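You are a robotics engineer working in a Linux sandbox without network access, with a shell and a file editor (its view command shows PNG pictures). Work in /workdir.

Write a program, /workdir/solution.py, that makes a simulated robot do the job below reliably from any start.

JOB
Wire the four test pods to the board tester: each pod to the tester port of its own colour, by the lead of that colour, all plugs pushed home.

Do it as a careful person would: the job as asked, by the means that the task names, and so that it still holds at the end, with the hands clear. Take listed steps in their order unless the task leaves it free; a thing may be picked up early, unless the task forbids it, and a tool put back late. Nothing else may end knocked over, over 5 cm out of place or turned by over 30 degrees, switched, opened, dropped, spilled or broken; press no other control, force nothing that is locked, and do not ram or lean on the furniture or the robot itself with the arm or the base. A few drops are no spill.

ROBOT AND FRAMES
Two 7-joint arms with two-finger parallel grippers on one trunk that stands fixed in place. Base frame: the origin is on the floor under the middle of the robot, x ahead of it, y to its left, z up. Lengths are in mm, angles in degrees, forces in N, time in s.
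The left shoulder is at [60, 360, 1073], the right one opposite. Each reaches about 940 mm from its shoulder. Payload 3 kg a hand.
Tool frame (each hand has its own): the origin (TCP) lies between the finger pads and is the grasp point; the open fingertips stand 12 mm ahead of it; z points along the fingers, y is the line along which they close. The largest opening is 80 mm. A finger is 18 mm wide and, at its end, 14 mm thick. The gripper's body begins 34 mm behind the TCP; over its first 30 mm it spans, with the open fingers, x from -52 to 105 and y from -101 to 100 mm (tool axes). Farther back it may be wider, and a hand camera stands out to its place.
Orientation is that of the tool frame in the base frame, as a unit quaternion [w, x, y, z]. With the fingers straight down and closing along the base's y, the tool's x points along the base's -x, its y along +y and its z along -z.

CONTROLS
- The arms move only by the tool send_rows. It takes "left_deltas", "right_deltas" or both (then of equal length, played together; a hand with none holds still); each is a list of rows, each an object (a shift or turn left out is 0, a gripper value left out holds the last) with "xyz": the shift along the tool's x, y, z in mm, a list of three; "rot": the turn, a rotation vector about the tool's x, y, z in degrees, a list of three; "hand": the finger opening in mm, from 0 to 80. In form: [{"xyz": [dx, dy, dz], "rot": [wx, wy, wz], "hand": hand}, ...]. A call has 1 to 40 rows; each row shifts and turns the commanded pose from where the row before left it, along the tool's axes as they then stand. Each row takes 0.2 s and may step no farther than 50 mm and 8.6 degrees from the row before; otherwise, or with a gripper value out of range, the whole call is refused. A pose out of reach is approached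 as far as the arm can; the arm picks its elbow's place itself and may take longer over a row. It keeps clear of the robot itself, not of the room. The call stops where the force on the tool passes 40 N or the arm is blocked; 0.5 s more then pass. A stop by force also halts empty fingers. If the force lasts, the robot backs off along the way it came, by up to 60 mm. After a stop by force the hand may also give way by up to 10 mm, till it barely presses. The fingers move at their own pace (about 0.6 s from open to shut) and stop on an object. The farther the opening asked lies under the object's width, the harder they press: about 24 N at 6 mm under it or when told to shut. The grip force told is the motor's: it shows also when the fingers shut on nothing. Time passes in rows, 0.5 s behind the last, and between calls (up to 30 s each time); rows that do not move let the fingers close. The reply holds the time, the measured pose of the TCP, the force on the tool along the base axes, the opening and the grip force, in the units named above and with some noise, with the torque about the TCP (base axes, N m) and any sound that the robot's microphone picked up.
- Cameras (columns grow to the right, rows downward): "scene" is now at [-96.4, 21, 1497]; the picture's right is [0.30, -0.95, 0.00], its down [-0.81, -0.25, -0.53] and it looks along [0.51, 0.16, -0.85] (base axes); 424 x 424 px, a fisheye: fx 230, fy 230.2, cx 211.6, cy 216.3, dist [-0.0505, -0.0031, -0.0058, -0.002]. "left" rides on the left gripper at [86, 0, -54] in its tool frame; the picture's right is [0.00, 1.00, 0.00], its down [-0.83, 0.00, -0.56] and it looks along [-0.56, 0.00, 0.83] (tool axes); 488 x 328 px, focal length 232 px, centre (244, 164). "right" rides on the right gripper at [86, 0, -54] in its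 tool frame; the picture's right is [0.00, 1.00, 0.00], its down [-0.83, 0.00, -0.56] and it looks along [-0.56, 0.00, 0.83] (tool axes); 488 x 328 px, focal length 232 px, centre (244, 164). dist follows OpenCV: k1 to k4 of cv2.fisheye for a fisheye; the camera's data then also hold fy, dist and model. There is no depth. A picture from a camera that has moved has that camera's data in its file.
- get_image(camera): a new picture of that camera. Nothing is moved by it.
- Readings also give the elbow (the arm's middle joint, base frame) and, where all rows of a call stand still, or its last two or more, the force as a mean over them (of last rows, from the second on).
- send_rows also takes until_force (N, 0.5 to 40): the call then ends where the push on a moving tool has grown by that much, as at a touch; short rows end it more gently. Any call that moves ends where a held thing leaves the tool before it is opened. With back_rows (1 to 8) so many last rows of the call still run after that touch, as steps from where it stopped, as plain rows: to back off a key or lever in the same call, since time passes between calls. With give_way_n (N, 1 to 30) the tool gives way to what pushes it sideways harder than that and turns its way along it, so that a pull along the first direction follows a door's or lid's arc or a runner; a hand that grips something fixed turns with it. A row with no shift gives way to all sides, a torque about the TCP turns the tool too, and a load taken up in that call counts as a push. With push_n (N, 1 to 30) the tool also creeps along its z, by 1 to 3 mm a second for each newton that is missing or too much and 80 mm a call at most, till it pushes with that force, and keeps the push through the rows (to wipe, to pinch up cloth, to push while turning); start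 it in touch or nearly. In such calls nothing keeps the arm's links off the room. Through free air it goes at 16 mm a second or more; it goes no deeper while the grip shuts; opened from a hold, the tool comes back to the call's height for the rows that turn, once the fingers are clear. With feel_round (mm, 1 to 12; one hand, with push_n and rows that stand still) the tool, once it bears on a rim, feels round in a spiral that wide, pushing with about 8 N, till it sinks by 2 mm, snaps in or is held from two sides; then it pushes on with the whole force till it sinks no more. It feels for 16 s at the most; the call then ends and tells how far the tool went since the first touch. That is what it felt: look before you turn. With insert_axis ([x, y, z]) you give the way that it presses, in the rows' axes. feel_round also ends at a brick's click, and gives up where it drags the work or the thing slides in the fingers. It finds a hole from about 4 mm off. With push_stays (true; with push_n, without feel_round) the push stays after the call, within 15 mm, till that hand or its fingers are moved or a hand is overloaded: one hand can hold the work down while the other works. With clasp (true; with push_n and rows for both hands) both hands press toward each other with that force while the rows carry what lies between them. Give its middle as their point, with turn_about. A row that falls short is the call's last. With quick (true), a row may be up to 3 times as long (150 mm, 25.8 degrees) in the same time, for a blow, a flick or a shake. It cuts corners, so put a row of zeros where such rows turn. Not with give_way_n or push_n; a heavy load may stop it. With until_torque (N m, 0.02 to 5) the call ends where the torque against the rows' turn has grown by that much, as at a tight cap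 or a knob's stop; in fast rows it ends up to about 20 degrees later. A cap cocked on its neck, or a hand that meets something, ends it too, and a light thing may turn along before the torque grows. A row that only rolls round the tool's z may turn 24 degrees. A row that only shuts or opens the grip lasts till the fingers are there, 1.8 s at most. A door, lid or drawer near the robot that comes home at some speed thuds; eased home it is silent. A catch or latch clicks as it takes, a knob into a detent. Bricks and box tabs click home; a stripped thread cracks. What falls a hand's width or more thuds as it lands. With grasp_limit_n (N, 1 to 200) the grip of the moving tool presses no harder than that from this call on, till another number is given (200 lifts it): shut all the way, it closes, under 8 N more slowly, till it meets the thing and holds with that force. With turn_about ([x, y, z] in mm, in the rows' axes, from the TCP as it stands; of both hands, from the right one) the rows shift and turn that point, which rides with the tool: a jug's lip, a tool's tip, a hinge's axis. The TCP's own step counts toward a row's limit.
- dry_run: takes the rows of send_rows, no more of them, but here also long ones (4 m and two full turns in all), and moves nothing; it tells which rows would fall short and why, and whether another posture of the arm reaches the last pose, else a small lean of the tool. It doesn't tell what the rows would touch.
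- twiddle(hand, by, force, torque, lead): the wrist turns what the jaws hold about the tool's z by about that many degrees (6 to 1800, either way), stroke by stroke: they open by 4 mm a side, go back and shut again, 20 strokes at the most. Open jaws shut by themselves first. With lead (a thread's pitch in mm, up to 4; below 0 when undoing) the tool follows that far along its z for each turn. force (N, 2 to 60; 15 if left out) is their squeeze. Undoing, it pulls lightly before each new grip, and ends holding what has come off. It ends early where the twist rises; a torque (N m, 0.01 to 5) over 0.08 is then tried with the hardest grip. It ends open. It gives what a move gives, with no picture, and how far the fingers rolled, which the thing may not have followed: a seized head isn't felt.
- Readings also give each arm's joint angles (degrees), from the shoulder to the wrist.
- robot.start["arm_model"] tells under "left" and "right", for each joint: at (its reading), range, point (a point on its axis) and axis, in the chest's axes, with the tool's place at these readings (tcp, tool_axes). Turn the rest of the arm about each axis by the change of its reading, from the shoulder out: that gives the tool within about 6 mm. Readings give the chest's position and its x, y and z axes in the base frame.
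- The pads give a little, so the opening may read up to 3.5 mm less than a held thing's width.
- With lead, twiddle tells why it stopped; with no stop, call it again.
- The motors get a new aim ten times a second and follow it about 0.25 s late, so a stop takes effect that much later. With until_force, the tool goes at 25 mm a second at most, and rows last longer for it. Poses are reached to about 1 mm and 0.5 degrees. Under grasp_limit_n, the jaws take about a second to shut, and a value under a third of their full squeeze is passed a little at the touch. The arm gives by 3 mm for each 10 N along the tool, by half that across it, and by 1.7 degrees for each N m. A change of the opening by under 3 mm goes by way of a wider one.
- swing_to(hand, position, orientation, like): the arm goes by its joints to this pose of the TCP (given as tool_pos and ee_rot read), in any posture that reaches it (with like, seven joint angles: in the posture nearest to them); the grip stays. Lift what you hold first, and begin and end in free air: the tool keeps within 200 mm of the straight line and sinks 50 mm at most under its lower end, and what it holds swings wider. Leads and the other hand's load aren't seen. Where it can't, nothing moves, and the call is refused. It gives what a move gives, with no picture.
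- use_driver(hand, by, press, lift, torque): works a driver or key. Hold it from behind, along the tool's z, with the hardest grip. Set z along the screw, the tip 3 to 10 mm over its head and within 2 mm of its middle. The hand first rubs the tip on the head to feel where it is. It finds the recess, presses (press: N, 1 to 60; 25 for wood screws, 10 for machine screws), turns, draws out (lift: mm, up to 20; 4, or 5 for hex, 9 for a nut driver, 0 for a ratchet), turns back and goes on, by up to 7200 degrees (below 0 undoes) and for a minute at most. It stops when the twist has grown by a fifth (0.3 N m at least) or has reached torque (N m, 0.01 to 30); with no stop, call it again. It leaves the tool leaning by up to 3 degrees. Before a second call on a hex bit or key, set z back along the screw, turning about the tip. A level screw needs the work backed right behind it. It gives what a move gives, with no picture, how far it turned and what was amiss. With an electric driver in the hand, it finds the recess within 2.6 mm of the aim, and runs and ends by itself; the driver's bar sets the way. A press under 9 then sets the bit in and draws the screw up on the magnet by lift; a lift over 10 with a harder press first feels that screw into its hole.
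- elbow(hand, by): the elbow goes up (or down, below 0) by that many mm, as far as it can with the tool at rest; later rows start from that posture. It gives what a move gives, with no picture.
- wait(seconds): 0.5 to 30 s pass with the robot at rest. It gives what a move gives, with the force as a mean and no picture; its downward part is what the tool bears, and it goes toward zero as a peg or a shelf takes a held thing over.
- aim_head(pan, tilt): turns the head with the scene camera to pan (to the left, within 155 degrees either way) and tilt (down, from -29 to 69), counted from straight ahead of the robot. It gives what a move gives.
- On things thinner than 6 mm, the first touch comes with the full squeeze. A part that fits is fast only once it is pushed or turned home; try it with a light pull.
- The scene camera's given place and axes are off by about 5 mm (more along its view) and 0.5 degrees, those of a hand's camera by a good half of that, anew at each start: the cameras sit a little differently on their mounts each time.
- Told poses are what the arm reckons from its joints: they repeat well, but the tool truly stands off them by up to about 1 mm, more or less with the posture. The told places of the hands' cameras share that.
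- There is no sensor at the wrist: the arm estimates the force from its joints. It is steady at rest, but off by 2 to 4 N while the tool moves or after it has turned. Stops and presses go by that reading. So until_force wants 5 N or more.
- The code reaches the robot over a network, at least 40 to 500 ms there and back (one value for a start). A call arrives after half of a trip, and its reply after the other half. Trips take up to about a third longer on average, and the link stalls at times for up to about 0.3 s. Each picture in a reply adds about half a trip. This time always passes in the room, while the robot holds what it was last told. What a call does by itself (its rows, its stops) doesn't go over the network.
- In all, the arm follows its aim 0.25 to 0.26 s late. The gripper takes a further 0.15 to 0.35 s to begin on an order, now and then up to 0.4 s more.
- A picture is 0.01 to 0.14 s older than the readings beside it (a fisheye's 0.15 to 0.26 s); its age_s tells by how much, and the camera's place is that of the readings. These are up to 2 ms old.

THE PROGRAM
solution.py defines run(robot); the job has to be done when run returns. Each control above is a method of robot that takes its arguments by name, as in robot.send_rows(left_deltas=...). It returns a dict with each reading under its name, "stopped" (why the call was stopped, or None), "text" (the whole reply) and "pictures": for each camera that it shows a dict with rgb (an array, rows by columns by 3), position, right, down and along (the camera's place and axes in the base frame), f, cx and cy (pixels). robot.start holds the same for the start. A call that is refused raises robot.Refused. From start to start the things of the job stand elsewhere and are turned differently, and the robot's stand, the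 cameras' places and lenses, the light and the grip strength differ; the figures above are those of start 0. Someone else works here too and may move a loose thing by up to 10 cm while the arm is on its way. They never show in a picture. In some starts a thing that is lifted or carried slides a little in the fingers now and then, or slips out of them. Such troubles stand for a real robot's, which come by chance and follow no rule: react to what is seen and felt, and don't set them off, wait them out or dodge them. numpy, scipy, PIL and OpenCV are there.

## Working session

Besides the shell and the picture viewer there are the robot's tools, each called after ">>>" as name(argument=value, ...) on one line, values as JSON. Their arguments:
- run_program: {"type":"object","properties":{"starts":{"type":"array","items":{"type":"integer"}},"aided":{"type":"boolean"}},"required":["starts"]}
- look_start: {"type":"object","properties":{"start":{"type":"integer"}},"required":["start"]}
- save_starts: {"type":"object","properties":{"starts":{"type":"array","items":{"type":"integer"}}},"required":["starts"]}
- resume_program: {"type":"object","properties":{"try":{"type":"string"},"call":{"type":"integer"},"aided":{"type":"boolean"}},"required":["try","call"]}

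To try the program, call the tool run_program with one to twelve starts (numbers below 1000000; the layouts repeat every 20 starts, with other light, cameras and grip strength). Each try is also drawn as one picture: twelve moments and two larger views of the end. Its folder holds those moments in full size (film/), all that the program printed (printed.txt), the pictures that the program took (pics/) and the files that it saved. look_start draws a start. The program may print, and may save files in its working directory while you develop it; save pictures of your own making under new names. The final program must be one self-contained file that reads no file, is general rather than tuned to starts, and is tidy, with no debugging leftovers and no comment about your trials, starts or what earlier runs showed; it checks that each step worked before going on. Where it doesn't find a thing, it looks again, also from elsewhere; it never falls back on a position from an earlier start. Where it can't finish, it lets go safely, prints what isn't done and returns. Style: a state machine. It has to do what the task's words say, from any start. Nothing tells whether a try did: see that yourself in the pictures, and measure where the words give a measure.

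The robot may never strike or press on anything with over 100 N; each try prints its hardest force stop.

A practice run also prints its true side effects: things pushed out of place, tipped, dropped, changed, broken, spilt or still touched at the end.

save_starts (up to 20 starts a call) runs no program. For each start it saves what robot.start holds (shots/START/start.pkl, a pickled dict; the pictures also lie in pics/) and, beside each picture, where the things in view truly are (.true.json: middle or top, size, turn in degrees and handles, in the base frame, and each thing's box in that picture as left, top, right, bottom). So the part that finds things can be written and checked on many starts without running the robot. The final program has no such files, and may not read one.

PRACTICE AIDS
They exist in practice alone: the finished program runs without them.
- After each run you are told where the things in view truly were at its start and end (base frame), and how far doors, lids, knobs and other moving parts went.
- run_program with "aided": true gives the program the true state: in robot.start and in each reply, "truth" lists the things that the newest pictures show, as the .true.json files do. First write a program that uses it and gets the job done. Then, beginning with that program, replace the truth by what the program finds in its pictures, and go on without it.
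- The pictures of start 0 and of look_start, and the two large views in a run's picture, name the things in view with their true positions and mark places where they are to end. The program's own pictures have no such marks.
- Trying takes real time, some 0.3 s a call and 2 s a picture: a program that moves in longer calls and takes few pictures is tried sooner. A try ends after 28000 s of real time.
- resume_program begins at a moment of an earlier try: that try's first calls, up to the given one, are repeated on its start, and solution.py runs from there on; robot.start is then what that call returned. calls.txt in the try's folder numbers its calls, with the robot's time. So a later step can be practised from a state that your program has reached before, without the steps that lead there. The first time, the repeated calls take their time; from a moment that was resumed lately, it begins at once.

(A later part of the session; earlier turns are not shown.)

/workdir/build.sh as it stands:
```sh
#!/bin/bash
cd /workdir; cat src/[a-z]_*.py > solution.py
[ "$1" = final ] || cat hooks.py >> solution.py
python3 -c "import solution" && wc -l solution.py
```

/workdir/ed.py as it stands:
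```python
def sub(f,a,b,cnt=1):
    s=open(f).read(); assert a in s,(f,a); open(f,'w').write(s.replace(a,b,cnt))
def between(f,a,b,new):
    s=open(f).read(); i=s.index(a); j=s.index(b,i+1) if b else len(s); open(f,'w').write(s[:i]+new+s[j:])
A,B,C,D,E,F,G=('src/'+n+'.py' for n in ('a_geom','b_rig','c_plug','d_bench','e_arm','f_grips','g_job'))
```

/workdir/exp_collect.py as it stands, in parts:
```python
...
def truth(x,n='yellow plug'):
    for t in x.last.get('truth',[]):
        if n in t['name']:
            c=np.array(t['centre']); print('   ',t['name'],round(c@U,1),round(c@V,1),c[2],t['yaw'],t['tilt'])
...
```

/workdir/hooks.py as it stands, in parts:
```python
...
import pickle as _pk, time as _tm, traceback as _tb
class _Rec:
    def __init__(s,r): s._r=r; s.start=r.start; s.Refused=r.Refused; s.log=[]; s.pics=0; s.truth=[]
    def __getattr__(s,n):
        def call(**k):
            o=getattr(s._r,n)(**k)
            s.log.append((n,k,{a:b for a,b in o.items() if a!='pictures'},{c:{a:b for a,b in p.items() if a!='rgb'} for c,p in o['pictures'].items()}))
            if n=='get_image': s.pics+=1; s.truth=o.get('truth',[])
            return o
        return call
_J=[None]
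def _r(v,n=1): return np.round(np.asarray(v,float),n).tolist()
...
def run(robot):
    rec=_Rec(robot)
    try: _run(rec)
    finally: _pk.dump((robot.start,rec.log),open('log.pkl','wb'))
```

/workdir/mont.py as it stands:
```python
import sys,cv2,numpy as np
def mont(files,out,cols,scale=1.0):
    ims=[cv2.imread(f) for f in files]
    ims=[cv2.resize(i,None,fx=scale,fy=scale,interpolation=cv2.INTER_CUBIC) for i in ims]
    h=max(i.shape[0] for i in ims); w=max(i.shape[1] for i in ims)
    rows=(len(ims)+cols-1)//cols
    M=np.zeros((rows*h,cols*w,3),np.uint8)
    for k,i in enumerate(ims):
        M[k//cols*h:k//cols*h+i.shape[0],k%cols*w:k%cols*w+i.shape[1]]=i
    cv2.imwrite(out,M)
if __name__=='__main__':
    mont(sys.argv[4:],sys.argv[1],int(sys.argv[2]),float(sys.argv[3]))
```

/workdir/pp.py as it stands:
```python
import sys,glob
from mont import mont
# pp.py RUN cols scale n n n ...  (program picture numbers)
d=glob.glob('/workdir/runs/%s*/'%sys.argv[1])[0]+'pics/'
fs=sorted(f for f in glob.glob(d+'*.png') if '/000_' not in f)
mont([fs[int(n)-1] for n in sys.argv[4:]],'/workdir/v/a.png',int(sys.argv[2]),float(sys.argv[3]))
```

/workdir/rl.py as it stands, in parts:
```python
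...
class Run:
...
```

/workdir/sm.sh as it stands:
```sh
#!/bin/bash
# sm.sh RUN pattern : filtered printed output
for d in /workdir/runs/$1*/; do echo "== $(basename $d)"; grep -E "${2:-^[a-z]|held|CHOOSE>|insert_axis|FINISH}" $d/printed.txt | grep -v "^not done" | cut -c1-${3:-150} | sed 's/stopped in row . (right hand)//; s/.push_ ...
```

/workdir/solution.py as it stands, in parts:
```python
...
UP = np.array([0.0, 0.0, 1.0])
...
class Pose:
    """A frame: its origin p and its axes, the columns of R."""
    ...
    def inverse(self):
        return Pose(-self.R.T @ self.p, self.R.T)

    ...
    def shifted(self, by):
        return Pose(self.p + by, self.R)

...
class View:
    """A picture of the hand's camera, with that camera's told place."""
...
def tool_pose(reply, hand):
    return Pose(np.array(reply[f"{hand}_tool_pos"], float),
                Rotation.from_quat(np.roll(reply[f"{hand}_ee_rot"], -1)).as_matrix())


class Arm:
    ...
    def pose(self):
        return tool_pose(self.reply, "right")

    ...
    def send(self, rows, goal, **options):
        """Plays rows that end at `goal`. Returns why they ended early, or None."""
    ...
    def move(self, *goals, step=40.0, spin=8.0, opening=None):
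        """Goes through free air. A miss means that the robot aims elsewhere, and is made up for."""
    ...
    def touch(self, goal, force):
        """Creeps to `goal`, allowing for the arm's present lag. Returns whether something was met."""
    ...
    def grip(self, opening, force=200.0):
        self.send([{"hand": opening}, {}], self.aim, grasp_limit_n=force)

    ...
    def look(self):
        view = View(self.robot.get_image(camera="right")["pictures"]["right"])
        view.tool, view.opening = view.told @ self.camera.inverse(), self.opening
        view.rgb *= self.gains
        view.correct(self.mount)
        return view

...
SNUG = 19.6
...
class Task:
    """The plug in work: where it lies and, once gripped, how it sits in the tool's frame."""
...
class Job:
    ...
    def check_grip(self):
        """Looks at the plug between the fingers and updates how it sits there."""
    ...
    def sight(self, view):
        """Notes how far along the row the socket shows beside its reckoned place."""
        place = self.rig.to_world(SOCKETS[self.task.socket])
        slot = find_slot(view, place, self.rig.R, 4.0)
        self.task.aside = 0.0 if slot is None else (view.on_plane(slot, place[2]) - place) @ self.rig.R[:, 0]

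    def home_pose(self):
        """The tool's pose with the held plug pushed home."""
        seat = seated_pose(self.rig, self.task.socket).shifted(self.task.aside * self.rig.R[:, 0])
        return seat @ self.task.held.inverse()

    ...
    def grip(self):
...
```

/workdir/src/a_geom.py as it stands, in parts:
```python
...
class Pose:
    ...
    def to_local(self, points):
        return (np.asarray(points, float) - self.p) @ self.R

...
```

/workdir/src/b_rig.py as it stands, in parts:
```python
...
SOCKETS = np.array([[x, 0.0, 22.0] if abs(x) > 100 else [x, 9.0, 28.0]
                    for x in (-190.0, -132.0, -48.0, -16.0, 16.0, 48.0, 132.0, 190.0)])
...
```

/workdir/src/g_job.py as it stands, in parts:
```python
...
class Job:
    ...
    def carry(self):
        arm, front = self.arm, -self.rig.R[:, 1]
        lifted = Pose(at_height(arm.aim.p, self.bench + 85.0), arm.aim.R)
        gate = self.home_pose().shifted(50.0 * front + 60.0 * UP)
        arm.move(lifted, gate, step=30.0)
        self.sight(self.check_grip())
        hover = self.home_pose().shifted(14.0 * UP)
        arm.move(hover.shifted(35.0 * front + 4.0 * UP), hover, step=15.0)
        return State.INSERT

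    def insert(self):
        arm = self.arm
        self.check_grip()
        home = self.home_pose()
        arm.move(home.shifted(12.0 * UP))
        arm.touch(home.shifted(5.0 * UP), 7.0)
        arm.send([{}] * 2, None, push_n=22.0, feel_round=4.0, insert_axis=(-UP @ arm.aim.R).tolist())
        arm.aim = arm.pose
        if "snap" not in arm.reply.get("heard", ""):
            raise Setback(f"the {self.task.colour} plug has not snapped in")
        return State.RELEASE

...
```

```bash
cd /workdir && ls runs/016_start6 && tail -30 runs/016_start6/printed.txt | cut -c1-220; cat runs/016_start6/*.txt | grep -i "plug" | tail -12 | cut -c1-900; python3 - <<'E'
from rl import *
for n in ('016_start6','016_start0','016_start17'):
    R=Run(n)
    t=R.truth[-1]
    print(n,[ (x['name'],x['centre'],x.get('tilt')) for x in t if 'plug' in x['name']])
    for i,(nm,k,o,p) in enumerate(R.log):
        if 'feel_round' in k: print(i+1,{a:b for a,b in o.items() if a in('heard','right_contact_force','right_tool_pos') or 'felt' in a or 'touch' in a})
print(R.log[[i for i,l in enumerate(R.log) if 'feel_round' in l[1]][0]][2]['text'])
E
```

```text
calls.txt
film
film.png
log.pkl
pics
printed.txt
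solution.py
GRIP>CARRY #200 p56 t322  
   held p57 [0.53] tcp in plug [-4.6, -0.1, 9.6] lean 50.9 w 16.4 err[1.1, -0.6, 1.0] tilt 2
   aside -0.07
CARRY>INSERT #203 p57 t330  
   held p58 [0.59] tcp in plug [-4.5, -0.1, 9.7] lean 50.5 w 16.4 err[1.6, -0.6, 0.7] tilt 2
   #206 ['until_force'] at [15.7, -0.3, 52.6] off [-0.4, 0.7, 1.2] F [-0.0, -0.0, 2.0] w 16.4  
   #207 ['push_n', 'feel_round', 'insert_axis'] at [15.9, -0.8, 45.6] off  F [-2.0, -1.0, 3.0] w 16.4 snap stopped in row 2 (right hand): sank
INSERT>RELEASE #207 p58 t337  [-1.0, 52.0, 39.0, 104.0, -127.0, 13.0, 94.0]
RELEASE>CHOOSE #210 p58 t342  
CHOOSE>APPROACH #216 p61 t349 white 7 [168.5, -171.3, 4.8] [24.0, -0.0, 1.0] 
   loose {}
   watch p62 [0.83, 0.84] [168.4, -171.1, 5.0] [24.0, -5.0, -1.0] err[0.6, -1.1, -0.4] tilt 90
APPROACH>GRIP #219 p62 t353  
   grip {'lean': 30, 'roll': 0, 'reverse': False}
   #221 ['until_force'] at [168.1, -169.4, 19.4] off [-0.1, -0.2, -0.4] F [1.0, -0.0, 1.0] w 25.4  
GRIP>STAGE #222 p62 t358  
STAGE>TILT #223 p62 t358 white 7 [168.4, -171.1, 5.5] [24.0, 0.0, 0.0] 
   held p63 [0.51] tcp in plug [-6.0, -0.2, 11.0] lean 49.8 w 16.4 err[0.3, 0.4, -0.2] tilt 90
TILT>CARRY #227 p63 t362  [2.0, 58.0, 40.0, 90.0, -53.0, 99.0, -7.0]
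   held p64 [0.56] tcp in plug [-5.9, -0.1, 10.9] lean 49.5 w 16.4 err[1.1, -0.1, 0.3] tilt 0
   aside -0.02
CARRY>INSERT #230 p64 t370  
   held p65 [0.65] tcp in plug [-6.2, -0.2, 10.8] lean 49.5 w 16.4 err[1.2, 0.1, 0.1] tilt 0
   #233 ['until_force'] at [189.4, -10.8, 48.3] off [-0.1, -0.1, 0.9] F [0.0, -1.0, 4.0] w 16.4  
   #234 ['push_n', 'feel_round', 'insert_axis'] at [190.0, -11.2, 41.1] off  F [0.0, 1.0, 1.0] w 16.4 snap stopped in row 2 (right hand): sank
INSERT>RELEASE #234 p65 t376  [-23.0, 64.0, 46.0, 99.0, -113.0, 7.0, 56.0]
RELEASE>CHOOSE #237 p65 t381  
CHOOSE>CHECK #237 p65 t381  
CHECK>FINISH #237 p65 t381  
FINISH>DONE #237 p65 t381  
   held p42 [0.56] tcp in plug [-7.5, -0.2, 9.2] lean 58.4 w 16.4 err[-0.3, 0.2, -0.8] tilt 91
   held p43 [0.64] tcp in plug [-7.6, -0.2, 9.6] lean 58.3 w 16.4 err[1.2, 0.3, 0.2] tilt 10
   held p44 [0.67] tcp in plug [-7.6, -0.1, 9.6] lean 57.8 w 16.4 err[0.6, -0.5, 0.6] tilt 10
   held p49 [0.68] tcp in plug [-5.7, -0.2, 11.9] lean 50.0 w 16.4 err[1.1, 0.5, -0.8] tilt 91
   held p50 [0.77] tcp in plug [-5.6, -0.3, 12.3] lean 49.8 w 16.0 err[1.0, -0.3, 0.1] tilt 2
   held p51 [0.71] tcp in plug [-5.7, -0.3, 12.5] lean 49.7 w 16.0 err[1.1, 0.3, 0.3] tilt 2
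   held p56 [0.48] tcp in plug [-4.5, -0.3, 9.6] lean 51.0 w 16.4 err[0.9, 1.2, -0.6] tilt 90
   held p57 [0.53] tcp in plug [-4.6, -0.1, 9.6] lean 50.9 w 16.4 err[1.1, -0.6, 1.0] tilt 2
   held p58 [0.59] tcp in plug [-4.5, -0.1, 9.7] lean 50.5 w 16.4 err[1.6, -0.6, 0.7] tilt 2
   held p63 [0.51] tcp in plug [-6.0, -0.2, 11.0] lean 49.8 w 16.4 err[0.3, 0.4, -0.2] tilt 90
   held p64 [0.56] tcp in plug [-5.9, -0.1, 10.9] lean 49.5 w 16.4 err[1.1, -0.1, 0.3] tilt 0
   held p65 [0.65] tcp in plug [-6.2, -0.2, 10.8] lean 49.5 w 16.4 err[1.2, 0.1, 0.1] tilt 0
016_start6 [('white plug', [570.0, 88.0, 803.0], 0), ('white plug', [686.0, -42.0, 810.0], 0), ('red plug', [418.0, 227.0, 797.0], 1), ('blue plug', [645.0, -1.0, 797.0], 2)]
45 {'right_tool_pos': [516.2, 124.6, 808.3], 'right_contact_force': [-0.4, 0.4, 0.9], 'the right tool went since the first touch': [0.0, -0.3, -6.1], 'heard': 'snap'}
74 {'right_tool_pos': [636.0, -9.8, 802.5], 'right_contact_force': [1.6, 1.4, 0.9], 'the right tool went since the first touch': [-0.3, -0.8, -6.7], 'heard': 'snap'}
103 {'right_tool_pos': [582.8, 56.4, 807.0], 'right_contact_force': [1.6, 3.2, -0.1], 'the right tool went since the first touch': [-0.1, -0.7, -6.8], 'heard': 'snap'}
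132 {'right_tool_pos': [450.0, 177.3, 799.9], 'right_contact_force': [0.7, -0.3, 1.2], 'the right tool went since the first touch': [0.0, -0.9, -6.6], 'heard': 'snap'}
155 {'right_tool_pos': [541.0, 104.2, 808.4], 'right_contact_force': [0.3, -1.0, 0.7], 'the right tool went since the first touch': [1.5, 1.0, -8.6], 'heard': 'snap'}
184 {'right_tool_pos': [409.1, 218.2, 800.2], 'right_contact_force': [0.7, 0.5, 1.3], 'the right tool went since the first touch': [-0.1, -0.5, -6.6], 'heard': 'snap'}
207 {'right_tool_pos': [562.2, 80.7, 805.1], 'right_contact_force': [-1.9, 0.3, 2.7], 'the right tool went since the first touch': [-0.4, -0.5, -6.5], 'heard': 'snap'}
234 {'right_tool_pos': [677.9, -49.8, 800.6], 'right_contact_force': [0.7, 0.6, 0.8], 'the right tool went since the first touch': [-0.1, -0.7, -6.5], 'heard': 'snap'}
016_start0 [('white plug', [688.0, 29.0, 810.0], 1), ('red plug', [418.0, 298.0, 797.0], 1), ('red plug', [547.0, 181.0, 803.0], 1), ('yellow plug', [459.0, 257.0, 797.0], 0), ('yellow plug', [594.0, 136.0, 804.0], 4), ('blue plug', [524.0, 204.0, 803.0], 2), ('blue plug', [646.0, 70.0, 797.0], 0)]
45 {'right_tool_pos': [583.6, 126.6, 807.8], 'right_contact_force': [-1.4, 2.0, 1.4], 'the right tool went since the first touch': [-1.4, -0.9, -8.4], 'heard': 'snap'}
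74 {'right_tool_pos': [450.9, 248.8, 803.8], 'right_contact_force': [2.1, -0.2, 1.3], 'the right tool went since the first touch': [-1.0, -0.5, -5.8], 'heard': 'snap'}
103 {'right_tool_pos': [516.1, 194.9, 809.2], 'right_contact_force': [1.5, 0.6, 1.8], 'the right tool went since the first touch': [-0.9, -0.6, -6.8], 'heard': 'snap'}
132 {'right_tool_pos': [637.3, 61.5, 804.0], 'right_contact_force': [0.1, 1.8, 2.2], 'the right tool went since the first touch': [-1.0, -0.6, -7.1], 'heard': 'snap'}
155 {'right_tool_pos': [539.8, 173.5, 809.2], 'right_contact_force': [-0.6, -0.4, -0.1], 'the right tool went since the first touch': [-0.5, -0.7, -6.5], 'heard': 'snap'}
184 {'right_tool_pos': [409.5, 289.1, 802.7], 'right_contact_force': [1.6, -0.5, 1.2], 'the right tool went since the first touch': [-0.4, -1.2, -7.0], 'heard': 'snap'}
207 {'right_tool_pos': [562.7, 150.4, 807.8], 'right_contact_force': [2.5, 0.5, 0.4], 'the right tool went since the first touch': [-0.9, -0.7, -6.9], 'heard': 'snap'}
234 {'right_tool_pos': [678.0, 19.9, 803.7], 'right_contact_force': [0.1, 0.5, -0.5], 'the right tool went since the first touch': [-1.0, -0.5, -6.9], 'heard': 'snap'}
016_start17 [('white plug', [605.0, 123.0, 803.0], 1), ('white plug', [723.0, -6.0, 811.0], 1), ('red plug', [582.0, 145.0, 803.0], 3), ('yellow plug', [629.0, 100.0, 803.0], 3), ('blue plug', [681.0, 34.0, 797.0], 0)]
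45 {'right_tool_pos': [551.1, 159.6, 808.0], 'right_contact_force': [0.3, -0.5, 0.9], 'the right tool went since the first touch': [-0.9, -0.6, -6.8], 'heard': 'snap'}
74 {'right_tool_pos': [672.5, 26.4, 805.8], 'right_contact_force': [-0.1, 0.7, 0.6], 'the right tool went since the first touch': [-0.7, 0.0, -6.7], 'heard': 'snap'}
114 {'right_tool_pos': [622.0, 94.4, 809.5], 'right_contact_force': [0.6, 0.2, -0.6], 'the right tool went since the first touch': [-0.1, 1.7, -8.5], 'heard': 'snap'}
143 {'right_tool_pos': [490.1, 217.2, 802.6], 'right_contact_force': [-0.1, 0.3, -0.1], 'the right tool went since the first touch': [2.9, 3.0, -7.9], 'heard': 'snap'}
166 {'right_tool_pos': [575.2, 138.3, 809.4], 'right_contact_force': [-0.2, 0.9, -0.2], 'the right tool went since the first touch': [0.1, 0.6, -8.8], 'heard': 'snap'}
195 {'right_tool_pos': [444.0, 253.1, 803.2], 'right_contact_force': [0.2, -0.1, 1.5], 'the right tool went since the first touch': [-0.2, -0.7, -6.5], 'heard': 'snap'}
218 {'right_tool_pos': [597.5, 115.4, 805.5], 'right_contact_force': [-0.8, -0.6, 1.2], 'the right tool went since the first touch': [-0.7, -0.5, -6.3], 'heard': 'snap'}
245 {'right_tool_pos': [713.8, -14.5, 802.4], 'right_contact_force': [-0.9, -0.8, 1.6], 'the right tool went since the first touch': [-0.8, -0.6, -7.0], 'heard': 'snap'}
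time_s: 76.5
left_tool_pos: [331.3, 559.6, 1129.9]
left_ee_rot: [0.0, 0.0, 1.0, 0.0]
left_contact_force: [2.0, 0.6, 0.0]
left_mean force: [1.67, 0.77, -0.39]
left_torque: [-0.12, 0.32, -0.03]
left_width: 80.0
left_finger_force: 0.1
left_joint angles: [-11.8, -43.3, -19.8, 146.6, -13.9, 75.5, -22.9]
left_elbow: [-102.9, 354.0, 1356.2]
right_tool_pos: [551.1, 159.6, 808.0]
right_ee_rot: [0.332, -0.358, 0.862, 0.134]
right_contact_force: [0.3, -0.5, 0.9]
right_mean force: [-1.51, -0.89, 9.53]
right_torque: [-0.02, -0.05, -0.16]
right_width: 16.4
right_finger_force: 26.7
right_joint angles: [66.6, 53.5, -32.9, 102.5, -50.7, -24.0, 66.2]
right_elbow: [217.9, -107.0, 1204.8]
right joints allow a turn about the tool's z of: [200.0, -300.0]
the right tool went since the first touch: [-0.9, -0.6, -6.8]
chest position: [-0.2, 0.2, 1073.1]
chest axes: [[1.0, 0.0, 0.0001], [0.0, 1.0, -0.0002], [-0.0001, 0.0002, 1.0]]
head pan, tilt: [-7.8, 46.3]
heard: snap
stopped in row 2 (right hand): it sank and bears again, or is held from two sides; the commanded pose is now the measured one
```

```bash
cd /workdir && python3 - <<'E'
from rl import *
for n in ('016_start6','016_start0','016_start17'):
    R=Run(n)
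    H={}
    for k in range(1,len(R.truth)):
        for x in R.truth[k]:
            if 'plug' in x['name']:
                q=R.rig.to_local(x['centre']); d=np.linalg.norm(SOCKETS[:,:2]-q[:2],axis=1)
                if d.min()<4 and q[2]-SOCKETS[d.argmin(),2]<17: H.setdefault(int(d.argmin()),[]).append((k,int(x['centre'][2]),x['tilt']))
    print(n)
    for s in H:
        o=[];l=None
        for k,z,t in H[s]:
            if (z,t)!=l: o.append(f'p{k}:{z}/{t}')
            l=(z,t)
        print('  ',s,' '.join(o))
print([x for x in R.truth[-1]][:6])
E
```

```text
016_start6
   2 p17:803/1 p30:803/0 p45:803/4 p59:803/3
   6 p24:797/3 p37:797/2
   5 p31:803/1 p36:803/0 p59:804/6 p64:804/5
   1 p38:797/1
   3 p45:803/4 p50:803/3 p59:804/7
   0 p52:797/1
   4 p59:803/0
016_start0
   5 p17:802/0 p36:803/0 p58:803/12 p59:804/4
   1 p24:796/0 p50:797/0
   2 p31:802/0 p35:803/0 p45:803/2
   6 p38:797/1 p58:797/0
   3 p45:803/1
   0 p52:797/1
   4 p59:803/0
016_start17
   2 p17:803/1 p40:803/0 p49:803/2
   6 p24:797/1 p35:797/0
   5 p35:803/4 p41:803/3
   1 p42:797/4 p49:797/3
   3 p49:803/1 p63:803/3
   0 p56:796/1
   4 p63:803/1
[{'name': 'white lead', 'centre': [671.0, 85.0, 874.0], 'corners': [[725.0, -6.0, 841.0], [725.0, -6.0, 845.0], [647.0, 147.0, 892.0], [605.0, 123.0, 824.0]], 'top_z': 898.0}, {'name': 'white plug', 'centre': [605.0, 123.0, 803.0], 'size': [17.0, 11.0, 47.0], 'yaw': -45.0, 'tilt': 1, 'foot_top_z': [779.0, 826.0]}, {'name': 'white plug', 'centre': [723.0, -6.0, 811.0], 'size': [17.0, 11.0, 47.0], 'yaw': 135.0, 'tilt': 1, 'foot_top_z': [787.0, 834.0]}, {'name': 'red lead', 'centre': [522.0, 219.0, 879.0], 'corners': [[453.0, 262.0, 818.0], [582.0, 144.0, 837.0], [582.0, 144.0, 833.0], [464.0, 266.0, 876.0]], 'top_z': 915.0}, {'name': 'red plug', 'centre':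 [582.0, 145.0, 803.0], 'size': [17.0, 11.0, 47.0], 'yaw': 134.0, 'tilt': 3, 'foot_top_z': [779.0, 826.0]}, {'name': 'yellow lead', 'centre': [565.0, 182.0, 837.0], 'corners': [[495.0, 224.0, 819.0], [630.0, 99.0, 829.0], [631.0, 100.0, 841.0], [528.0, 251.0, 842.0]], 'top_z': 858.0}]
```

```bash
cd /workdir && python3 pp.py 016_start0 2 1.6 57 58 59 60; grep -n -B3 -A8 "p58" runs/016_start0/printed.txt | cut -c1-170 | head -40
```

```text
121-   held p57 [0.46] tcp in plug [-5.7, 0.8, 10.5] lean 52.2 w 16.3 err[-0.7, -0.8, 0.4] tilt 3
122-   aside -0.13
123-CARRY>INSERT #203 p57 t309  
124:   held p58 [0.48] tcp in plug [-5.8, 0.7, 10.3] lean 52.0 w 16.3 err[-0.4, -0.2, 0.3] tilt 3
125-   #206 ['until_force'] at [16.6, -1.8, 61.2] off [0.2, -1.5, 10.3] F [1.0, 1.0, -1.0] w 16.3  stopped in row 3 TOUCH
126-   #207 ['push_n', 'feel_round', 'insert_axis'] at [16.6, -2.7, 47.0] off  F [1.0, 2.0, 0.0] w 16.3 snap stopped in row 2 (right hand): sank
127:INSERT>RELEASE #207 p58 t316  [51.0, 48.0, -12.0, 107.0, -31.0, -17.0, 34.0]
128:RELEASE>CHOOSE #210 p58 t320  
129-CHOOSE>APPROACH #216 p61 t327 white 7 [116.8, -171.1, 4.6] [2.0, -1.0, 1.0] 
130-   loose {}
131-   watch p62 [0.86, 0.86] [116.9, -170.5, 4.8] [3.0, -4.0, 1.0] err[-1.7, 0.1, 0.6] tilt 90
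132-APPROACH>GRIP #219 p62 t331  
133-   grip {'lean': 30, 'roll': 0, 'reverse': False}
134-   #221 ['until_force'] at [117.1, -168.2, 18.8] off [0.5, 0.4, -0.1] F [1.0, 0.0, 1.0] w 25.3  
135-GRIP>STAGE #222 p62 t335  
136-STAGE>TILT #223 p62 t335 white 7 [116.9, -170.5, 5.5] [3.0, 0.0, 0.0] 
```

View /workdir/v/a.png

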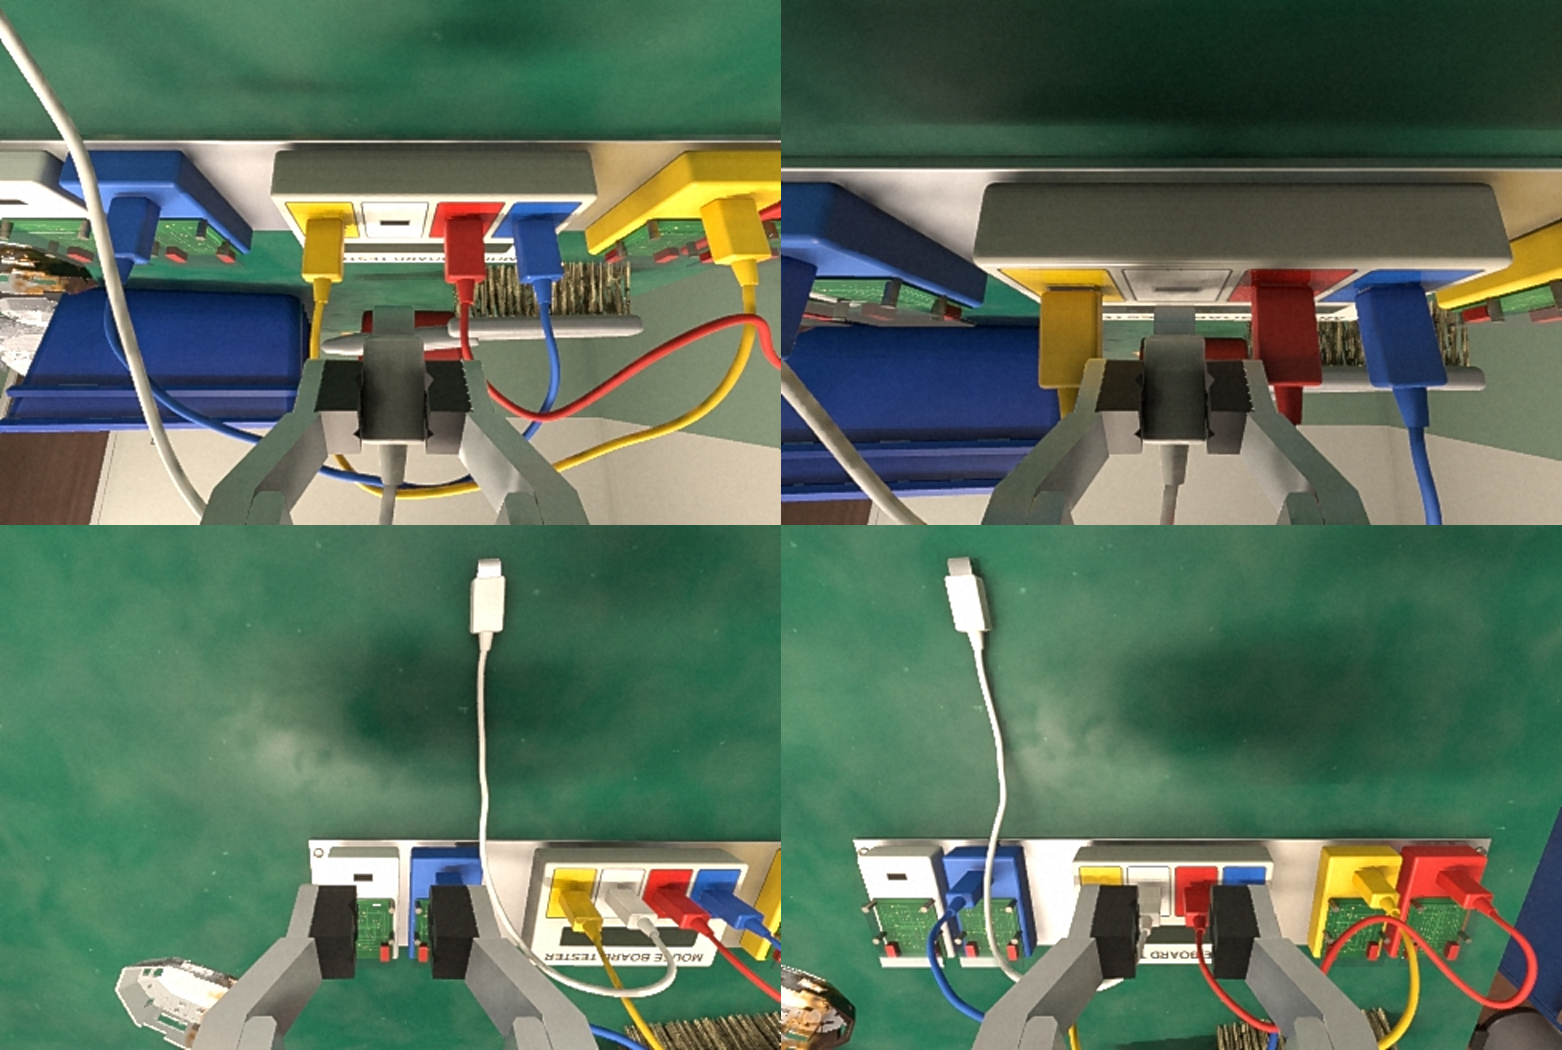

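```bash
cd /workdir
cat > mkexp.py <<'E'
import sys,glob,numpy as np
from rl import *
R=Run(sys.argv[1]); A=lambda v:f'np.array({np.asarray(v).tolist()})'
cam=tool_pose(R.start,'right').inverse()@View(R.start['pictures']['right']).told
src=''.join(open(f).read() for f in sorted(glob.glob('src/[a-z]_*.py')))+open('hooks.py').read()
src+=f'''
def _job(robot):
    if 'right' not in robot.start['pictures']:
        robot.start=robot.get_image(camera='right')
    j=Job(robot); _J[0]=j
    j.rig=Pose({A(R.rig.p)},{A(R.rig.R)}); j.colours={R.names!r}
    j.arm.mount=Pose({A(R.mount.p)},{A(R.mount.R)}); j.arm.gains={A(R.g)}.astype(np.float32); j.arm.camera=Pose({A(cam.p)},{A(cam.R)})
    return j
def _seated(j,look=True):
    if look: j.arm.look()
    o={{}}
    for x in j.robot.truth:
        if 'plug' in x['name']:
            q=j.rig.to_local(x['centre']); d=np.linalg.norm(SOCKETS[:,:2]-q[:2],axis=1)
            if d.min()<8: o[int(d.argmin())]=f"{{_r(q-SOCKETS[d.argmin()]-[0,0,14.5])}}/{{x['tilt']}}"
    return ' '.join(f'{{k}}:{{o[k]}}' for k in sorted(o))
'''+open(sys.argv[2]).read()+'\n_run=exp\n'
open('solution.py','w').write(src)
E
cat > e1.py <<'E'
def exp(robot):
    j=_job(robot); arm=j.arm; j.seated={0,1,2,3,5,6}
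    a=np.radians(52); held=Pose(np.zeros(3),np.array([[np.cos(a),0,np.sin(a)],[0,-1,0],[np.sin(a),0,-np.cos(a)]]))
    held=Pose(-held.R@np.array([-5.7,0.8,10.5]),held.R)
    j.task=Task('white',4,None,held=held)
    j.sight(j.check_grip())
    home=j.home_pose(); front=-j.rig.R[:,1]
    print('gate',_seated(j))
    arm.move(home.shifted(34*UP+35*front),home.shifted(30*UP),step=15.0)
    for h in (30,24,20,16,12):
        arm.move(home.shifted(h*UP)); print(h,_r(j.rig.to_local(arm.pose.p)),_seated(j),_r(arm.reply['right_contact_force']))
    arm.touch(home.shifted(5.0 * UP), 7.0); print('touch',_seated(j))
    arm.send([{}] * 2, None, push_n=22.0, feel_round=4.0, insert_axis=(-UP @ arm.aim.R).tolist()); arm.aim=arm.pose
    print('in',_seated(j))
    arm.grip(SNUG); print('open',_seated(j))
    p=arm.aim
    for d in (4,8,14,22,30):
        arm.move(p.shifted(d*front+0.1*d*UP),step=10.0); print('back',d,_seated(j))
    arm.move(p.shifted(60*front+50*UP)); print('away',_seated(j))
E
python3 mkexp.py 016_start0 e1.py; sed -n 198,208p runs/016_start0/calls.txt | cut -c1-100
```

```text
198 299.0 s send_rows
199 300.8 s send_rows
200 300.9 s get_image
201 307.0 s send_rows
202 307.1 s get_image
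203 309.3 s send_rows
204 309.4 s get_image
205 310.6 s send_rows
206 311.8 s send_rows
207 315.6 s send_rows
208 317.1 s send_rows
```

>>> resume_program(try="016_start0", call=202, aided=true)

```text
start 0: the program ran to its end; ended at 329 s after 31 calls; force stops 0; side effects: none; picture: runs/017_start0/film.png
truly, at the start (base frame, mm): white lead middle [390.0, 85.0, 763.0]; white plug middle [508.0, -38.0, 765.0], turned -136.0 degrees; red lead middle [434.0, 125.0, 763.0]; red plug middle [326.0, 257.0, 765.0], turned -141.0 degrees; red plug middle [541.0, -8.0, 765.0], turned -141.0 degrees; yellow lead middle [573.0, 58.0, 763.0]; yellow plug middle [445.0, 171.0, 766.0], turned -132.0 degrees; yellow plug middle [701.0, -55.0, 765.0], turned -132.0 degrees; blue lead middle [482.0, 147.0, 763.0]; blue plug middle [368.0, 274.0, 765.0], turned -138.0 degrees; blue plug middle [592.0, 17.0, 765.0], turned -143.0 degrees; hand brush middle [650.0, 340.0, 799.0], turned 143.0 degrees
truly, at the end (base frame, mm): white lead middle [589.0, 75.0, 813.0]; white plug middle [570.0, 158.0, 803.0], turned -45.0 degrees; white plug middle [514.0, -40.0, 765.0], turned 138.0 degrees; red lead middle [484.0, 247.0, 849.0]; red plug middle [418.0, 298.0, 797.0], turned -45.0 degrees; red plug middle [547.0, 180.0, 803.0], turned 134.0 degrees; yellow lead middle [544.0, 206.0, 875.0]; yellow plug middle [459.0, 257.0, 797.0], turned -46.0 degrees; yellow plug middle [592.0, 135.0, 803.0], turned 137.0 degrees; blue lead middle [588.0, 156.0, 873.0]; blue plug middle [524.0, 204.0, 803.0], turned -46.0 degrees; blue plug middle [646.0, 70.0, 797.0], turned 135.0 degrees; hand brush middle [650.0, 340.0, 799.0], turned 143.0 degrees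; scorched mouse shell middle [870.0, 21.0, 774.0], turned 107.0 degrees
6.7, -1.5, 71.5] 0:[-0.1, -0.7, -0.3]/1 1:[-0.1, -0.7, -0.3]/0 2:[-0.7, -1.2, -0.3]/2 3:[0.6, -0.4, -0.3]/1 4:[0.4, 0.3, 23.7]/3 5:[0.2, -0.4, -0.3]/0 6:[0.4, -0.6, -0.3]/0 [-0.7, 2.1, 0.3]
20 [16.7, -1.4, 67.8] 0:[-0.1, -0.7, -0.3]/1 1:[-0.1, -0.7, -0.3]/0 2:[-0.7, -1.2, -0.3]/2 3:[0.6, -0.4, -0.3]/1 4:[0.4, 0.3, 19.7]/3 5:[0.2, -0.4, -0.3]/0 6:[0.4, -0.6, -0.3]/0 [0.4, 2.6, 1.0]
16 [16.7, -1.4, 64.2] 0:[-0.1, -0.7, -0.3]/1 1:[-0.1, -0.7, -0.3]/0 2:[-0.7, -1.2, -0.3]/2 3:[0.6, -0.4, -0.3]/1 4:[0.4, 0.3, 15.7]/3 5:[0.2, -0.4, -0.3]/0 6:[0.4, -0.6, -0.3]/0 [-0.4, 1.8, 0.2]
12 [16.9, -1.5, 60.2] 0:[-0.1, -0.7, -0.3]/1 1:[-0.1, -0.7, -0.3]/0 2:[-0.7, -1.2, -0.3]/2 3:[0.6, -0.4, -0.3]/1 4:[0.4, 0.3, 11.7]/3 5:[0.2, -0.4, -0.3]/0 6:[0.4, -0.6, -0.3]/0 [-0.6, 4.7, -0.3]
   #14 ['until_force'] at [16.7, -1.2, 55.6] off [0.2, 0.1, 3.3] F [0.0, -3.0, 0.0] w 16.3  stopped in row 3 TOUCH
touch 0:[-0.1, -0.7, -0.3]/1 1:[-0.1, -0.7, -0.3]/0 2:[-0.7, -1.2, -0.3]/2 3:[0.6, -0.4, -0.3]/1 4:[0.4, 0.3, 7.7]/3 5:[0.2, -0.4, -0.3]/0 6:[0.4, -0.6, -0.3]/0
   #16 ['push_n', 'feel_round', 'insert_axis'] at [16.6, -2.7, 47.3] off  F [1.0, -2.0, 0.0] w 16.3 snap stopped in row 2 (right hand): sank
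in 0:[-0.1, -0.7, -0.3]/1 1:[-0.1, -0.7, -0.3]/0 2:[-0.7, -1.2, -0.3]/2 3:[0.6, -0.4, -0.3]/1 4:[0.4, -1.1, -0.3]/1 5:[0.2, -0.4, -0.3]/0 6:[0.4, -0.6, -0.3]/0
open 0:[-0.1, -0.7, -0.3]/1 1:[-0.1, -0.7, -0.3]/0 2:[-0.7, -1.2, -0.3]/2 3:[0.6, -0.4, -0.3]/1 4:[0.4, -1.1, -0.3]/1 5:[0.2, -0.4, -0.3]/0 6:[0.4, -0.6, -0.3]/0
back 4 0:[-0.1, -0.7, -0.3]/1 1:[-0.1, -0.7, -0.3]/0 2:[-0.7, -1.2, -0.3]/2 3:[-0.1, -1.1, -0.3]/2 4:[0.4, -1.1, -0.3]/1 5:[0.2, -1.8, -0.3]/1 6:[0.4, -0.6, -0.3]/0
back 8 0:[-0.1, -0.7, -0.3]/1 1:[-0.1, -0.7, -0.3]/0 2:[-0.7, -1.2, -0.3]/2 3:[0.6, -1.8, -0.3]/3 4:[0.4, -1.1, -0.3]/0 5:[0.2, -1.8, -0.3]/2 6:[0.4, -0.6, -0.3]/0
back 14 0:[-0.1, -0.7, -0.3]/1 1:[-0.1, -0.7, -0.3]/0 2:[-0.7, -1.2, -0.3]/2 3:[0.6, -1.8, -0.3]/3 4:[0.4, -1.1, -0.3]/0 5:[0.2, -1.8, -0.3]/2 6:[0.4, -0.6, -0.3]/0
back 22 0:[-0.1, -0.7, -0.3]/1 1:[-0.1, -0.7, -0.3]/0 2:[-0.7, -1.2, -0.3]/2 3:[0.6, -1.8, -0.3]/3 4:[0.4, -1.1, -0.3]/0 5:[0.2, -1.8, -0.3]/2 6:[0.4, -0.6, -0.3]/0
back 30 0:[-0.1, -0.7, -0.3]/1 1:[-0.1, -0.7, -0.3]/0 2:[-0.7, -1.2, -0.3]/2 3:[0.6, -1.8, -0.3]/3 4:[0.4, -1.1, -0.3]/0 5:[0.2, -1.8, -0.3]/2 6:[0.4, -0.6, -0.3]/0
away 0:[-0.1, -0.7, -0.3]/1 1:[-0.1, -0.7, -0.3]/0 2:[-0.7, -1.2, -0.3]/2 3:[0.6, -1.8, -0.3]/3 4:[0.4, -1.1, -0.3]/0 5:[0.2, -1.8, -0.3]/2 6:[0.4, -0.6, -0.3]/0
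```

```bash
cd /workdir
python3 - <<'E'
from ed import *
sub(G,'''        hover = self.home_pose().shifted(14.0 * UP)
        arm.move(hover.shifted(35.0 * front + 4.0 * UP), hover, step=15.0)''','''        hover = self.home_pose().shifted(25.0 * UP)
        arm.move(hover.shifted(30.0 * front + 2.0 * UP), hover, step=15.0)''')
sub(G,'arm.move(home.shifted(12.0 * UP))','arm.move(home.shifted(12.0 * UP), step=7.0)')
sub('hooks.py','class _Rec:','''_print=print; _T=open('trace.txt','w') if __name__!='solution' or not __import__('os').path.exists('hooks.py') else None
def print(*a):
    if _T: _print(*a,file=_T,flush=True)
    if str(a[0])[:1].islower(): _print(*a)
class _Rec:''')
sub('hooks.py',"    finally: _pk.dump(","""    except Exception: print('crash',_tb.format_exc()[-900:])
    finally: _pk.dump(""")
sub('sm.sh','printed.txt','trace.txt')
E
./build.sh
```

```text
1178 solution.py
```

>>> run_program(starts=[1,2,3,4,5,7], aided=true)

```text
start 1: the program ran to its end; ended at 386 s after 239 calls; force stops 0; side effects: none; picture: runs/018_start1/film.png
truly, at the start (base frame, mm): white lead middle [558.0, -59.0, 763.0]; white plug middle [693.0, -164.0, 765.0], turned -128.0 degrees; red lead middle [500.0, 24.0, 763.0]; red plug middle [611.0, -106.0, 769.0], turned -142.0 degrees; yellow lead middle [582.0, 14.0, 763.0]; yellow plug middle [711.0, -97.0, 765.0], turned -131.0 degrees; blue lead middle [500.0, 122.0, 763.0]; blue plug middle [627.0, 8.0, 765.0], turned -132.0 degrees; hand brush middle [686.0, 304.0, 799.0], turned 143.0 degrees; scorched mouse shell middle [905.0, -14.0, 774.0], turned 107.0 degrees
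truly, at the end (base frame, mm): white lead middle [672.0, 50.0, 823.0]; white plug middle [605.0, 123.0, 803.0], turned -46.0 degrees; white plug middle [722.0, -7.0, 797.0], turned 136.0 degrees; red lead middle [529.0, 233.0, 874.0]; red plug middle [580.0, 148.0, 804.0], turned 135.0 degrees; yellow lead middle [580.0, 172.0, 873.0]; yellow plug middle [630.0, 98.0, 804.0], turned 136.0 degrees; blue lead middle [634.0, 120.0, 875.0]; blue plug middle [560.0, 169.0, 803.0], turned -47.0 degrees; blue plug middle [681.0, 35.0, 797.0], turned 135.0 degrees; scorched mouse shell middle [905.0, -14.0, 774.0], turned 107.0 degrees; hand brush middle [686.0, 304.0, 799.0], turned 143.0 degrees

start 2: the program ran to its end; ended at 302 s after 165 calls; force stops 0; side effects: none; picture: runs/018_start2/film.png
truly, at the start (base frame, mm): white lead middle [591.0, -129.0, 763.0]; white plug middle [447.0, -41.0, 765.0], turned -127.0 degrees; white plug middle [735.0, -219.0, 765.0], turned -118.0 degrees; red lead middle [534.0, -77.0, 764.0]; red plug middle [422.0, 49.0, 765.0], turned -136.0 degrees; red plug middle [647.0, -203.0, 765.0], turned -138.0 degrees; yellow lead middle [546.0, -36.0, 763.0]; yellow plug middle [432.0, 90.0, 765.0], turned -138.0 degrees; yellow plug middle [665.0, -157.0, 765.0], turned -133.0 degrees; blue lead middle [573.0, -9.0, 763.0]; blue plug middle [458.0, 117.0, 765.0], turned -138.0 degrees; blue plug middle [687.0, -135.0, 765.0], turned -138.0 degrees; hand brush middle [721.0, 198.0, 799.0], turned 143.0 degrees
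truly, at the end (base frame, mm): white lead middle [590.0, -130.0, 763.0]; white plug middle [447.0, -41.0, 765.0], turned -126.0 degrees; white plug middle [734.0, -218.0, 765.0], turned -119.0 degrees; red lead middle [534.0, -77.0, 764.0]; red plug middle [647.0, -203.0, 765.0], turned -138.0 degrees; yellow lead middle [553.0, -27.0, 763.0]; yellow plug middle [432.0, 90.0, 765.0], turned -138.0 degrees; yellow plug middle [698.0, -109.0, 765.0], turned -111.0 degrees; blue lead middle [668.0, 6.0, 879.0]; blue plug middle [595.0, 62.0, 803.0], turned -45.0 degrees; blue plug middle [716.0, -71.0, 796.0], turned 135.0 degrees; scorched mouse shell middle [940.0, -120.0, 774.0], turned 107.0 degrees; hand brush middle [721.0, 198.0, 799.0], turned 143.0 degrees
grip: the fingers closed to 0.0 mm, which is no plug
grip: the fingers closed to 0.0 mm, which is no plug
grip: the fingers closed to 0.0 mm, which is no plug
grip: the fingers closed to 0.0 mm, which is no plug
grip: the fingers closed to 0.0 mm, which is no plug
grip: the fingers closed to 0.0 mm, which is no plug
not done: socket 1 from the left has no plug
not done: socket 2 from the left has no plug
not done: socket 4 from the left has no plug
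not done: socket 5 from the left has no plug
not done: socket 6 from the left has no plug
not done: socket 8 from the left has no plug

start 3: the program ran to its end; ended at 352 s after 238 calls; force stops 0; side effects: none; picture: runs/018_start3/film.png
truly, at the start (base frame, mm): white lead middle [507.0, -40.0, 763.0]; white plug middle [381.0, 75.0, 765.0], turned -132.0 degrees; white plug middle [629.0, -160.0, 765.0], turned -138.0 degrees; red lead middle [577.0, -68.0, 763.0]; red plug middle [461.0, 58.0, 765.0], turned -139.0 degrees; red plug middle [687.0, -197.0, 765.0], turned -148.0 degrees; yellow lead middle [610.0, -32.0, 763.0]; yellow plug middle [484.0, 79.0, 766.0], turned -121.0 degrees; yellow plug middle [722.0, -159.0, 765.0], turned -141.0 degrees; blue lead middle [529.0, 70.0, 763.0]; blue plug middle [399.0, 179.0, 765.0], turned -129.0 degrees; blue plug middle [663.0, -34.0, 766.0], turned -127.0 degrees; hand brush middle [721.0, 269.0, 799.0], turned 143.0 degrees; scorched mouse shell middle [940.0, -50.0, 774.0], turned 107.0 degrees
truly, at the end (base frame, mm): white lead middle [712.0, 35.0, 880.0]; white plug middle [640.0, 88.0, 803.0], turned -45.0 degrees; white plug middle [757.0, -42.0, 796.0], turned 135.0 degrees; red lead middle [569.0, 187.0, 873.0]; red plug middle [489.0, 227.0, 797.0], turned -45.0 degrees; red plug middle [618.0, 111.0, 803.0], turned 135.0 degrees; yellow lead middle [612.0, 51.0, 793.0]; yellow plug middle [497.0, 83.0, 770.0], turned -142.0 degrees; yellow plug middle [663.0, 65.0, 803.0], turned 135.0 degrees; blue lead middle [530.0, 66.0, 764.0]; blue plug middle [409.0, 184.0, 765.0], turned -137.0 degrees; blue plug middle [665.0, -33.0, 765.0], turned -131.0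 degrees; hand brush middle [721.0, 269.0, 799.0], turned 143.0 degrees
grip: the fingers closed to 0.0 mm, which is no plug
grip: the fingers closed to 10.5 mm, which is no plug
grip: the fingers closed to 10.3 mm, which is no plug
grip: the fingers closed to 10.3 mm, which is no plug
grip: the fingers closed to 10.3 mm, which is no plug
grip: the fingers closed to 10.3 mm, which is no plug
not done: socket 2 from the left has no plug
not done: socket 3 from the left has no plug
not done: socket 7 from the left has no plug

start 4: the program ran to its end; ended at 311 s after 194 calls; force stops 1, the hardest at 40 N; side effects: none; picture: runs/018_start4/film.png
truly, at the start (base frame, mm): white lead middle [486.0, -27.0, 763.0]; white plug middle [366.0, 95.0, 765.0], turned -136.0 degrees; white plug middle [605.0, -149.0, 765.0], turned -136.0 degrees; red lead middle [486.0, 27.0, 763.0]; red plug middle [363.0, 145.0, 765.0], turned -134.0 degrees; red plug middle [609.0, -91.0, 765.0], turned -134.0 degrees; yellow lead middle [612.0, -1.0, 763.0]; yellow plug middle [486.0, 114.0, 765.0], turned -132.0 degrees; yellow plug middle [739.0, -116.0, 765.0], turned -132.0 degrees; blue lead middle [509.0, 120.0, 763.0]; blue plug middle [388.0, 240.0, 765.0], turned -135.0 degrees; blue plug middle [629.0, -1.0, 765.0], turned -135.0 degrees; hand brush middle [686.0, 304.0, 799.0], turned 143.0 degrees; scorched mouse shell middle [905.0, -14.0, 774.0], turned 107.0 degrees
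truly, at the end (base frame, mm): white lead middle [486.0, -27.0, 763.0]; white plug middle [366.0, 95.0, 765.0], turned -136.0 degrees; white plug middle [605.0, -149.0, 765.0], turned -136.0 degrees; red lead middle [486.0, 27.0, 763.0]; red plug middle [363.0, 145.0, 765.0], turned -134.0 degrees; red plug middle [609.0, -91.0, 765.0], turned -134.0 degrees; yellow lead middle [599.0, 109.0, 809.0]; yellow plug middle [491.0, 120.0, 768.0], turned -178.0 degrees; yellow plug middle [628.0, 100.0, 803.0], turned 135.0 degrees; blue lead middle [632.0, 113.0, 880.0]; blue plug middle [560.0, 168.0, 803.0], turned -46.0 degrees; blue plug middle [682.0, 35.0, 797.0], turned 135.0 degrees; hand brush middle [686.0, 304.0, 799.0], turned 143.0 degrees; scorched mouse shell middle [905.0, -14.0, 774.0], turned 107.0 degrees
grip: the fingers closed to 9.9 mm, which is no plug
grip: the fingers closed to 9.9 mm, which is no plug
grip: the fingers closed to 9.9 mm, which is no plug
grip: the fingers closed to 9.7 mm, which is no plug
grip: the fingers closed to 9.9 mm, which is no plug
grip: the fingers closed to 9.9 mm, which is no plug
not done: socket 1 from the left has no plug
not done: socket 2 from the left has no plug
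not done: socket 4 from the left has no plug
not done: socket 5 from the left has no plug
not done: socket 8 from the left has no plug

start 5: the program ran to its end; ended at 286 s after 188 calls; force stops 0; side effects: none; picture: runs/018_start5/film.png
truly, at the start (base frame, mm): white lead middle [572.0, -37.0, 763.0]; white plug middle [447.0, 79.0, 765.0], turned -133.0 degrees; white plug middle [697.0, -154.0, 765.0], turned -133.0 degrees; red lead middle [630.0, -19.0, 763.0]; red plug middle [511.0, 103.0, 765.0], turned -136.0 degrees; red plug middle [749.0, -141.0, 765.0], turned -136.0 degrees; yellow lead middle [702.0, -21.0, 763.0]; yellow plug middle [582.0, 99.0, 766.0], turned -133.0 degrees; yellow plug middle [818.0, -145.0, 765.0], turned -136.0 degrees; blue lead middle [626.0, 70.0, 763.0]; blue plug middle [508.0, 192.0, 765.0], turned -136.0 degrees; blue plug middle [743.0, -54.0, 766.0], turned -139.0 degrees; hand brush middle [792.0, 269.0, 799.0], turned 143.0 degrees
truly, at the end (base frame, mm): white lead middle [784.0, 34.0, 880.0]; white plug middle [711.0, 88.0, 803.0], turned -45.0 degrees; white plug middle [828.0, -42.0, 796.0], turned 135.0 degrees; red lead middle [641.0, 191.0, 870.0]; red plug middle [559.0, 227.0, 797.0], turned -45.0 degrees; red plug middle [688.0, 110.0, 803.0], turned 135.0 degrees; yellow lead middle [702.0, -21.0, 763.0]; yellow plug middle [582.0, 99.0, 766.0], turned -133.0 degrees; yellow plug middle [818.0, -145.0, 765.0], turned -136.0 degrees; blue lead middle [630.0, 73.0, 763.0]; blue plug middle [528.0, 210.0, 765.0], turned -145.0 degrees; blue plug middle [743.0, -54.0, 766.0], turned -139.0 degrees; scorched mouse shell middle [1011.0, -50.0, 774.0], turned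 107.0 degrees; hand brush middle [792.0, 269.0, 799.0], turned 143.0 degrees
grip: the fingers closed to 0.0 mm, which is no plug
grip: the fingers closed to 0.0 mm, which is no plug
grip: the fingers closed to 0.0 mm, which is no plug
approach: the hand has no room at the blue plug
approach: the hand has no room at the blue plug
approach: the hand has no room at the blue plug
not done: socket 2 from the left has no plug
not done: socket 3 from the left has no plug
not done: socket 6 from the left has no plug
not done: socket 7 from the left has no plug

start 7: the program ran to its end; ended at 312 s after 204 calls; force stops 1, the hardest at 40 N; side effects: none; picture: runs/018_start7/film.png
truly, at the start (base frame, mm): white lead middle [484.0, -97.0, 763.0]; white plug middle [359.0, 18.0, 765.0], turned -133.0 degrees; white plug middle [610.0, -212.0, 765.0], turned -133.0 degrees; red lead middle [587.0, -90.0, 763.0]; red plug middle [499.0, 55.0, 768.0], turned -158.0 degrees; red plug middle [702.0, -215.0, 765.0], turned -135.0 degrees; yellow lead middle [481.0, 0.0, 763.0]; yellow plug middle [347.0, 106.0, 765.0], turned -128.0 degrees; yellow plug middle [614.0, -105.0, 766.0], turned -130.0 degrees; blue lead middle [512.0, 26.0, 763.0]; blue plug middle [378.0, 131.0, 765.0], turned -128.0 degrees; blue plug middle [645.0, -80.0, 765.0], turned -128.0 degrees; hand brush middle [686.0, 234.0, 799.0], turned 143.0 degrees
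truly, at the end (base frame, mm): white plug middle [359.0, 18.0, 765.0], turned -133.0 degrees; red lead middle [535.0, 114.0, 829.0]; red plug middle [454.0, 193.0, 797.0], turned -45.0 degrees; yellow lead middle [575.0, 104.0, 878.0]; yellow plug middle [628.0, 29.0, 803.0], turned 135.0 degrees; blue lead middle [514.0, 27.0, 763.0]; blue plug middle [395.0, 150.0, 765.0], turned -141.0 degrees; blue plug middle [649.0, -75.0, 765.0], turned -124.0 degrees; hand brush middle [686.0, 234.0, 799.0], turned 143.0 degrees
release: a move ended early: right hand out of reach, approached as far as the arm can
grip: the fingers closed to 0.0 mm, which is no plug
grip: the fingers closed to 0.0 mm, which is no plug
grip: the fingers closed to 4.0 mm, which is no plug
grip: the fingers closed to 0.0 mm, which is no plug
grip: the fingers closed to 0.0 mm, which is no plug
not done: socket 3 from the left has no plug
not done: socket 5 from the left has no plug
not done: socket 7 from the left has no plug
not done: socket 8 from the left has no plug
```

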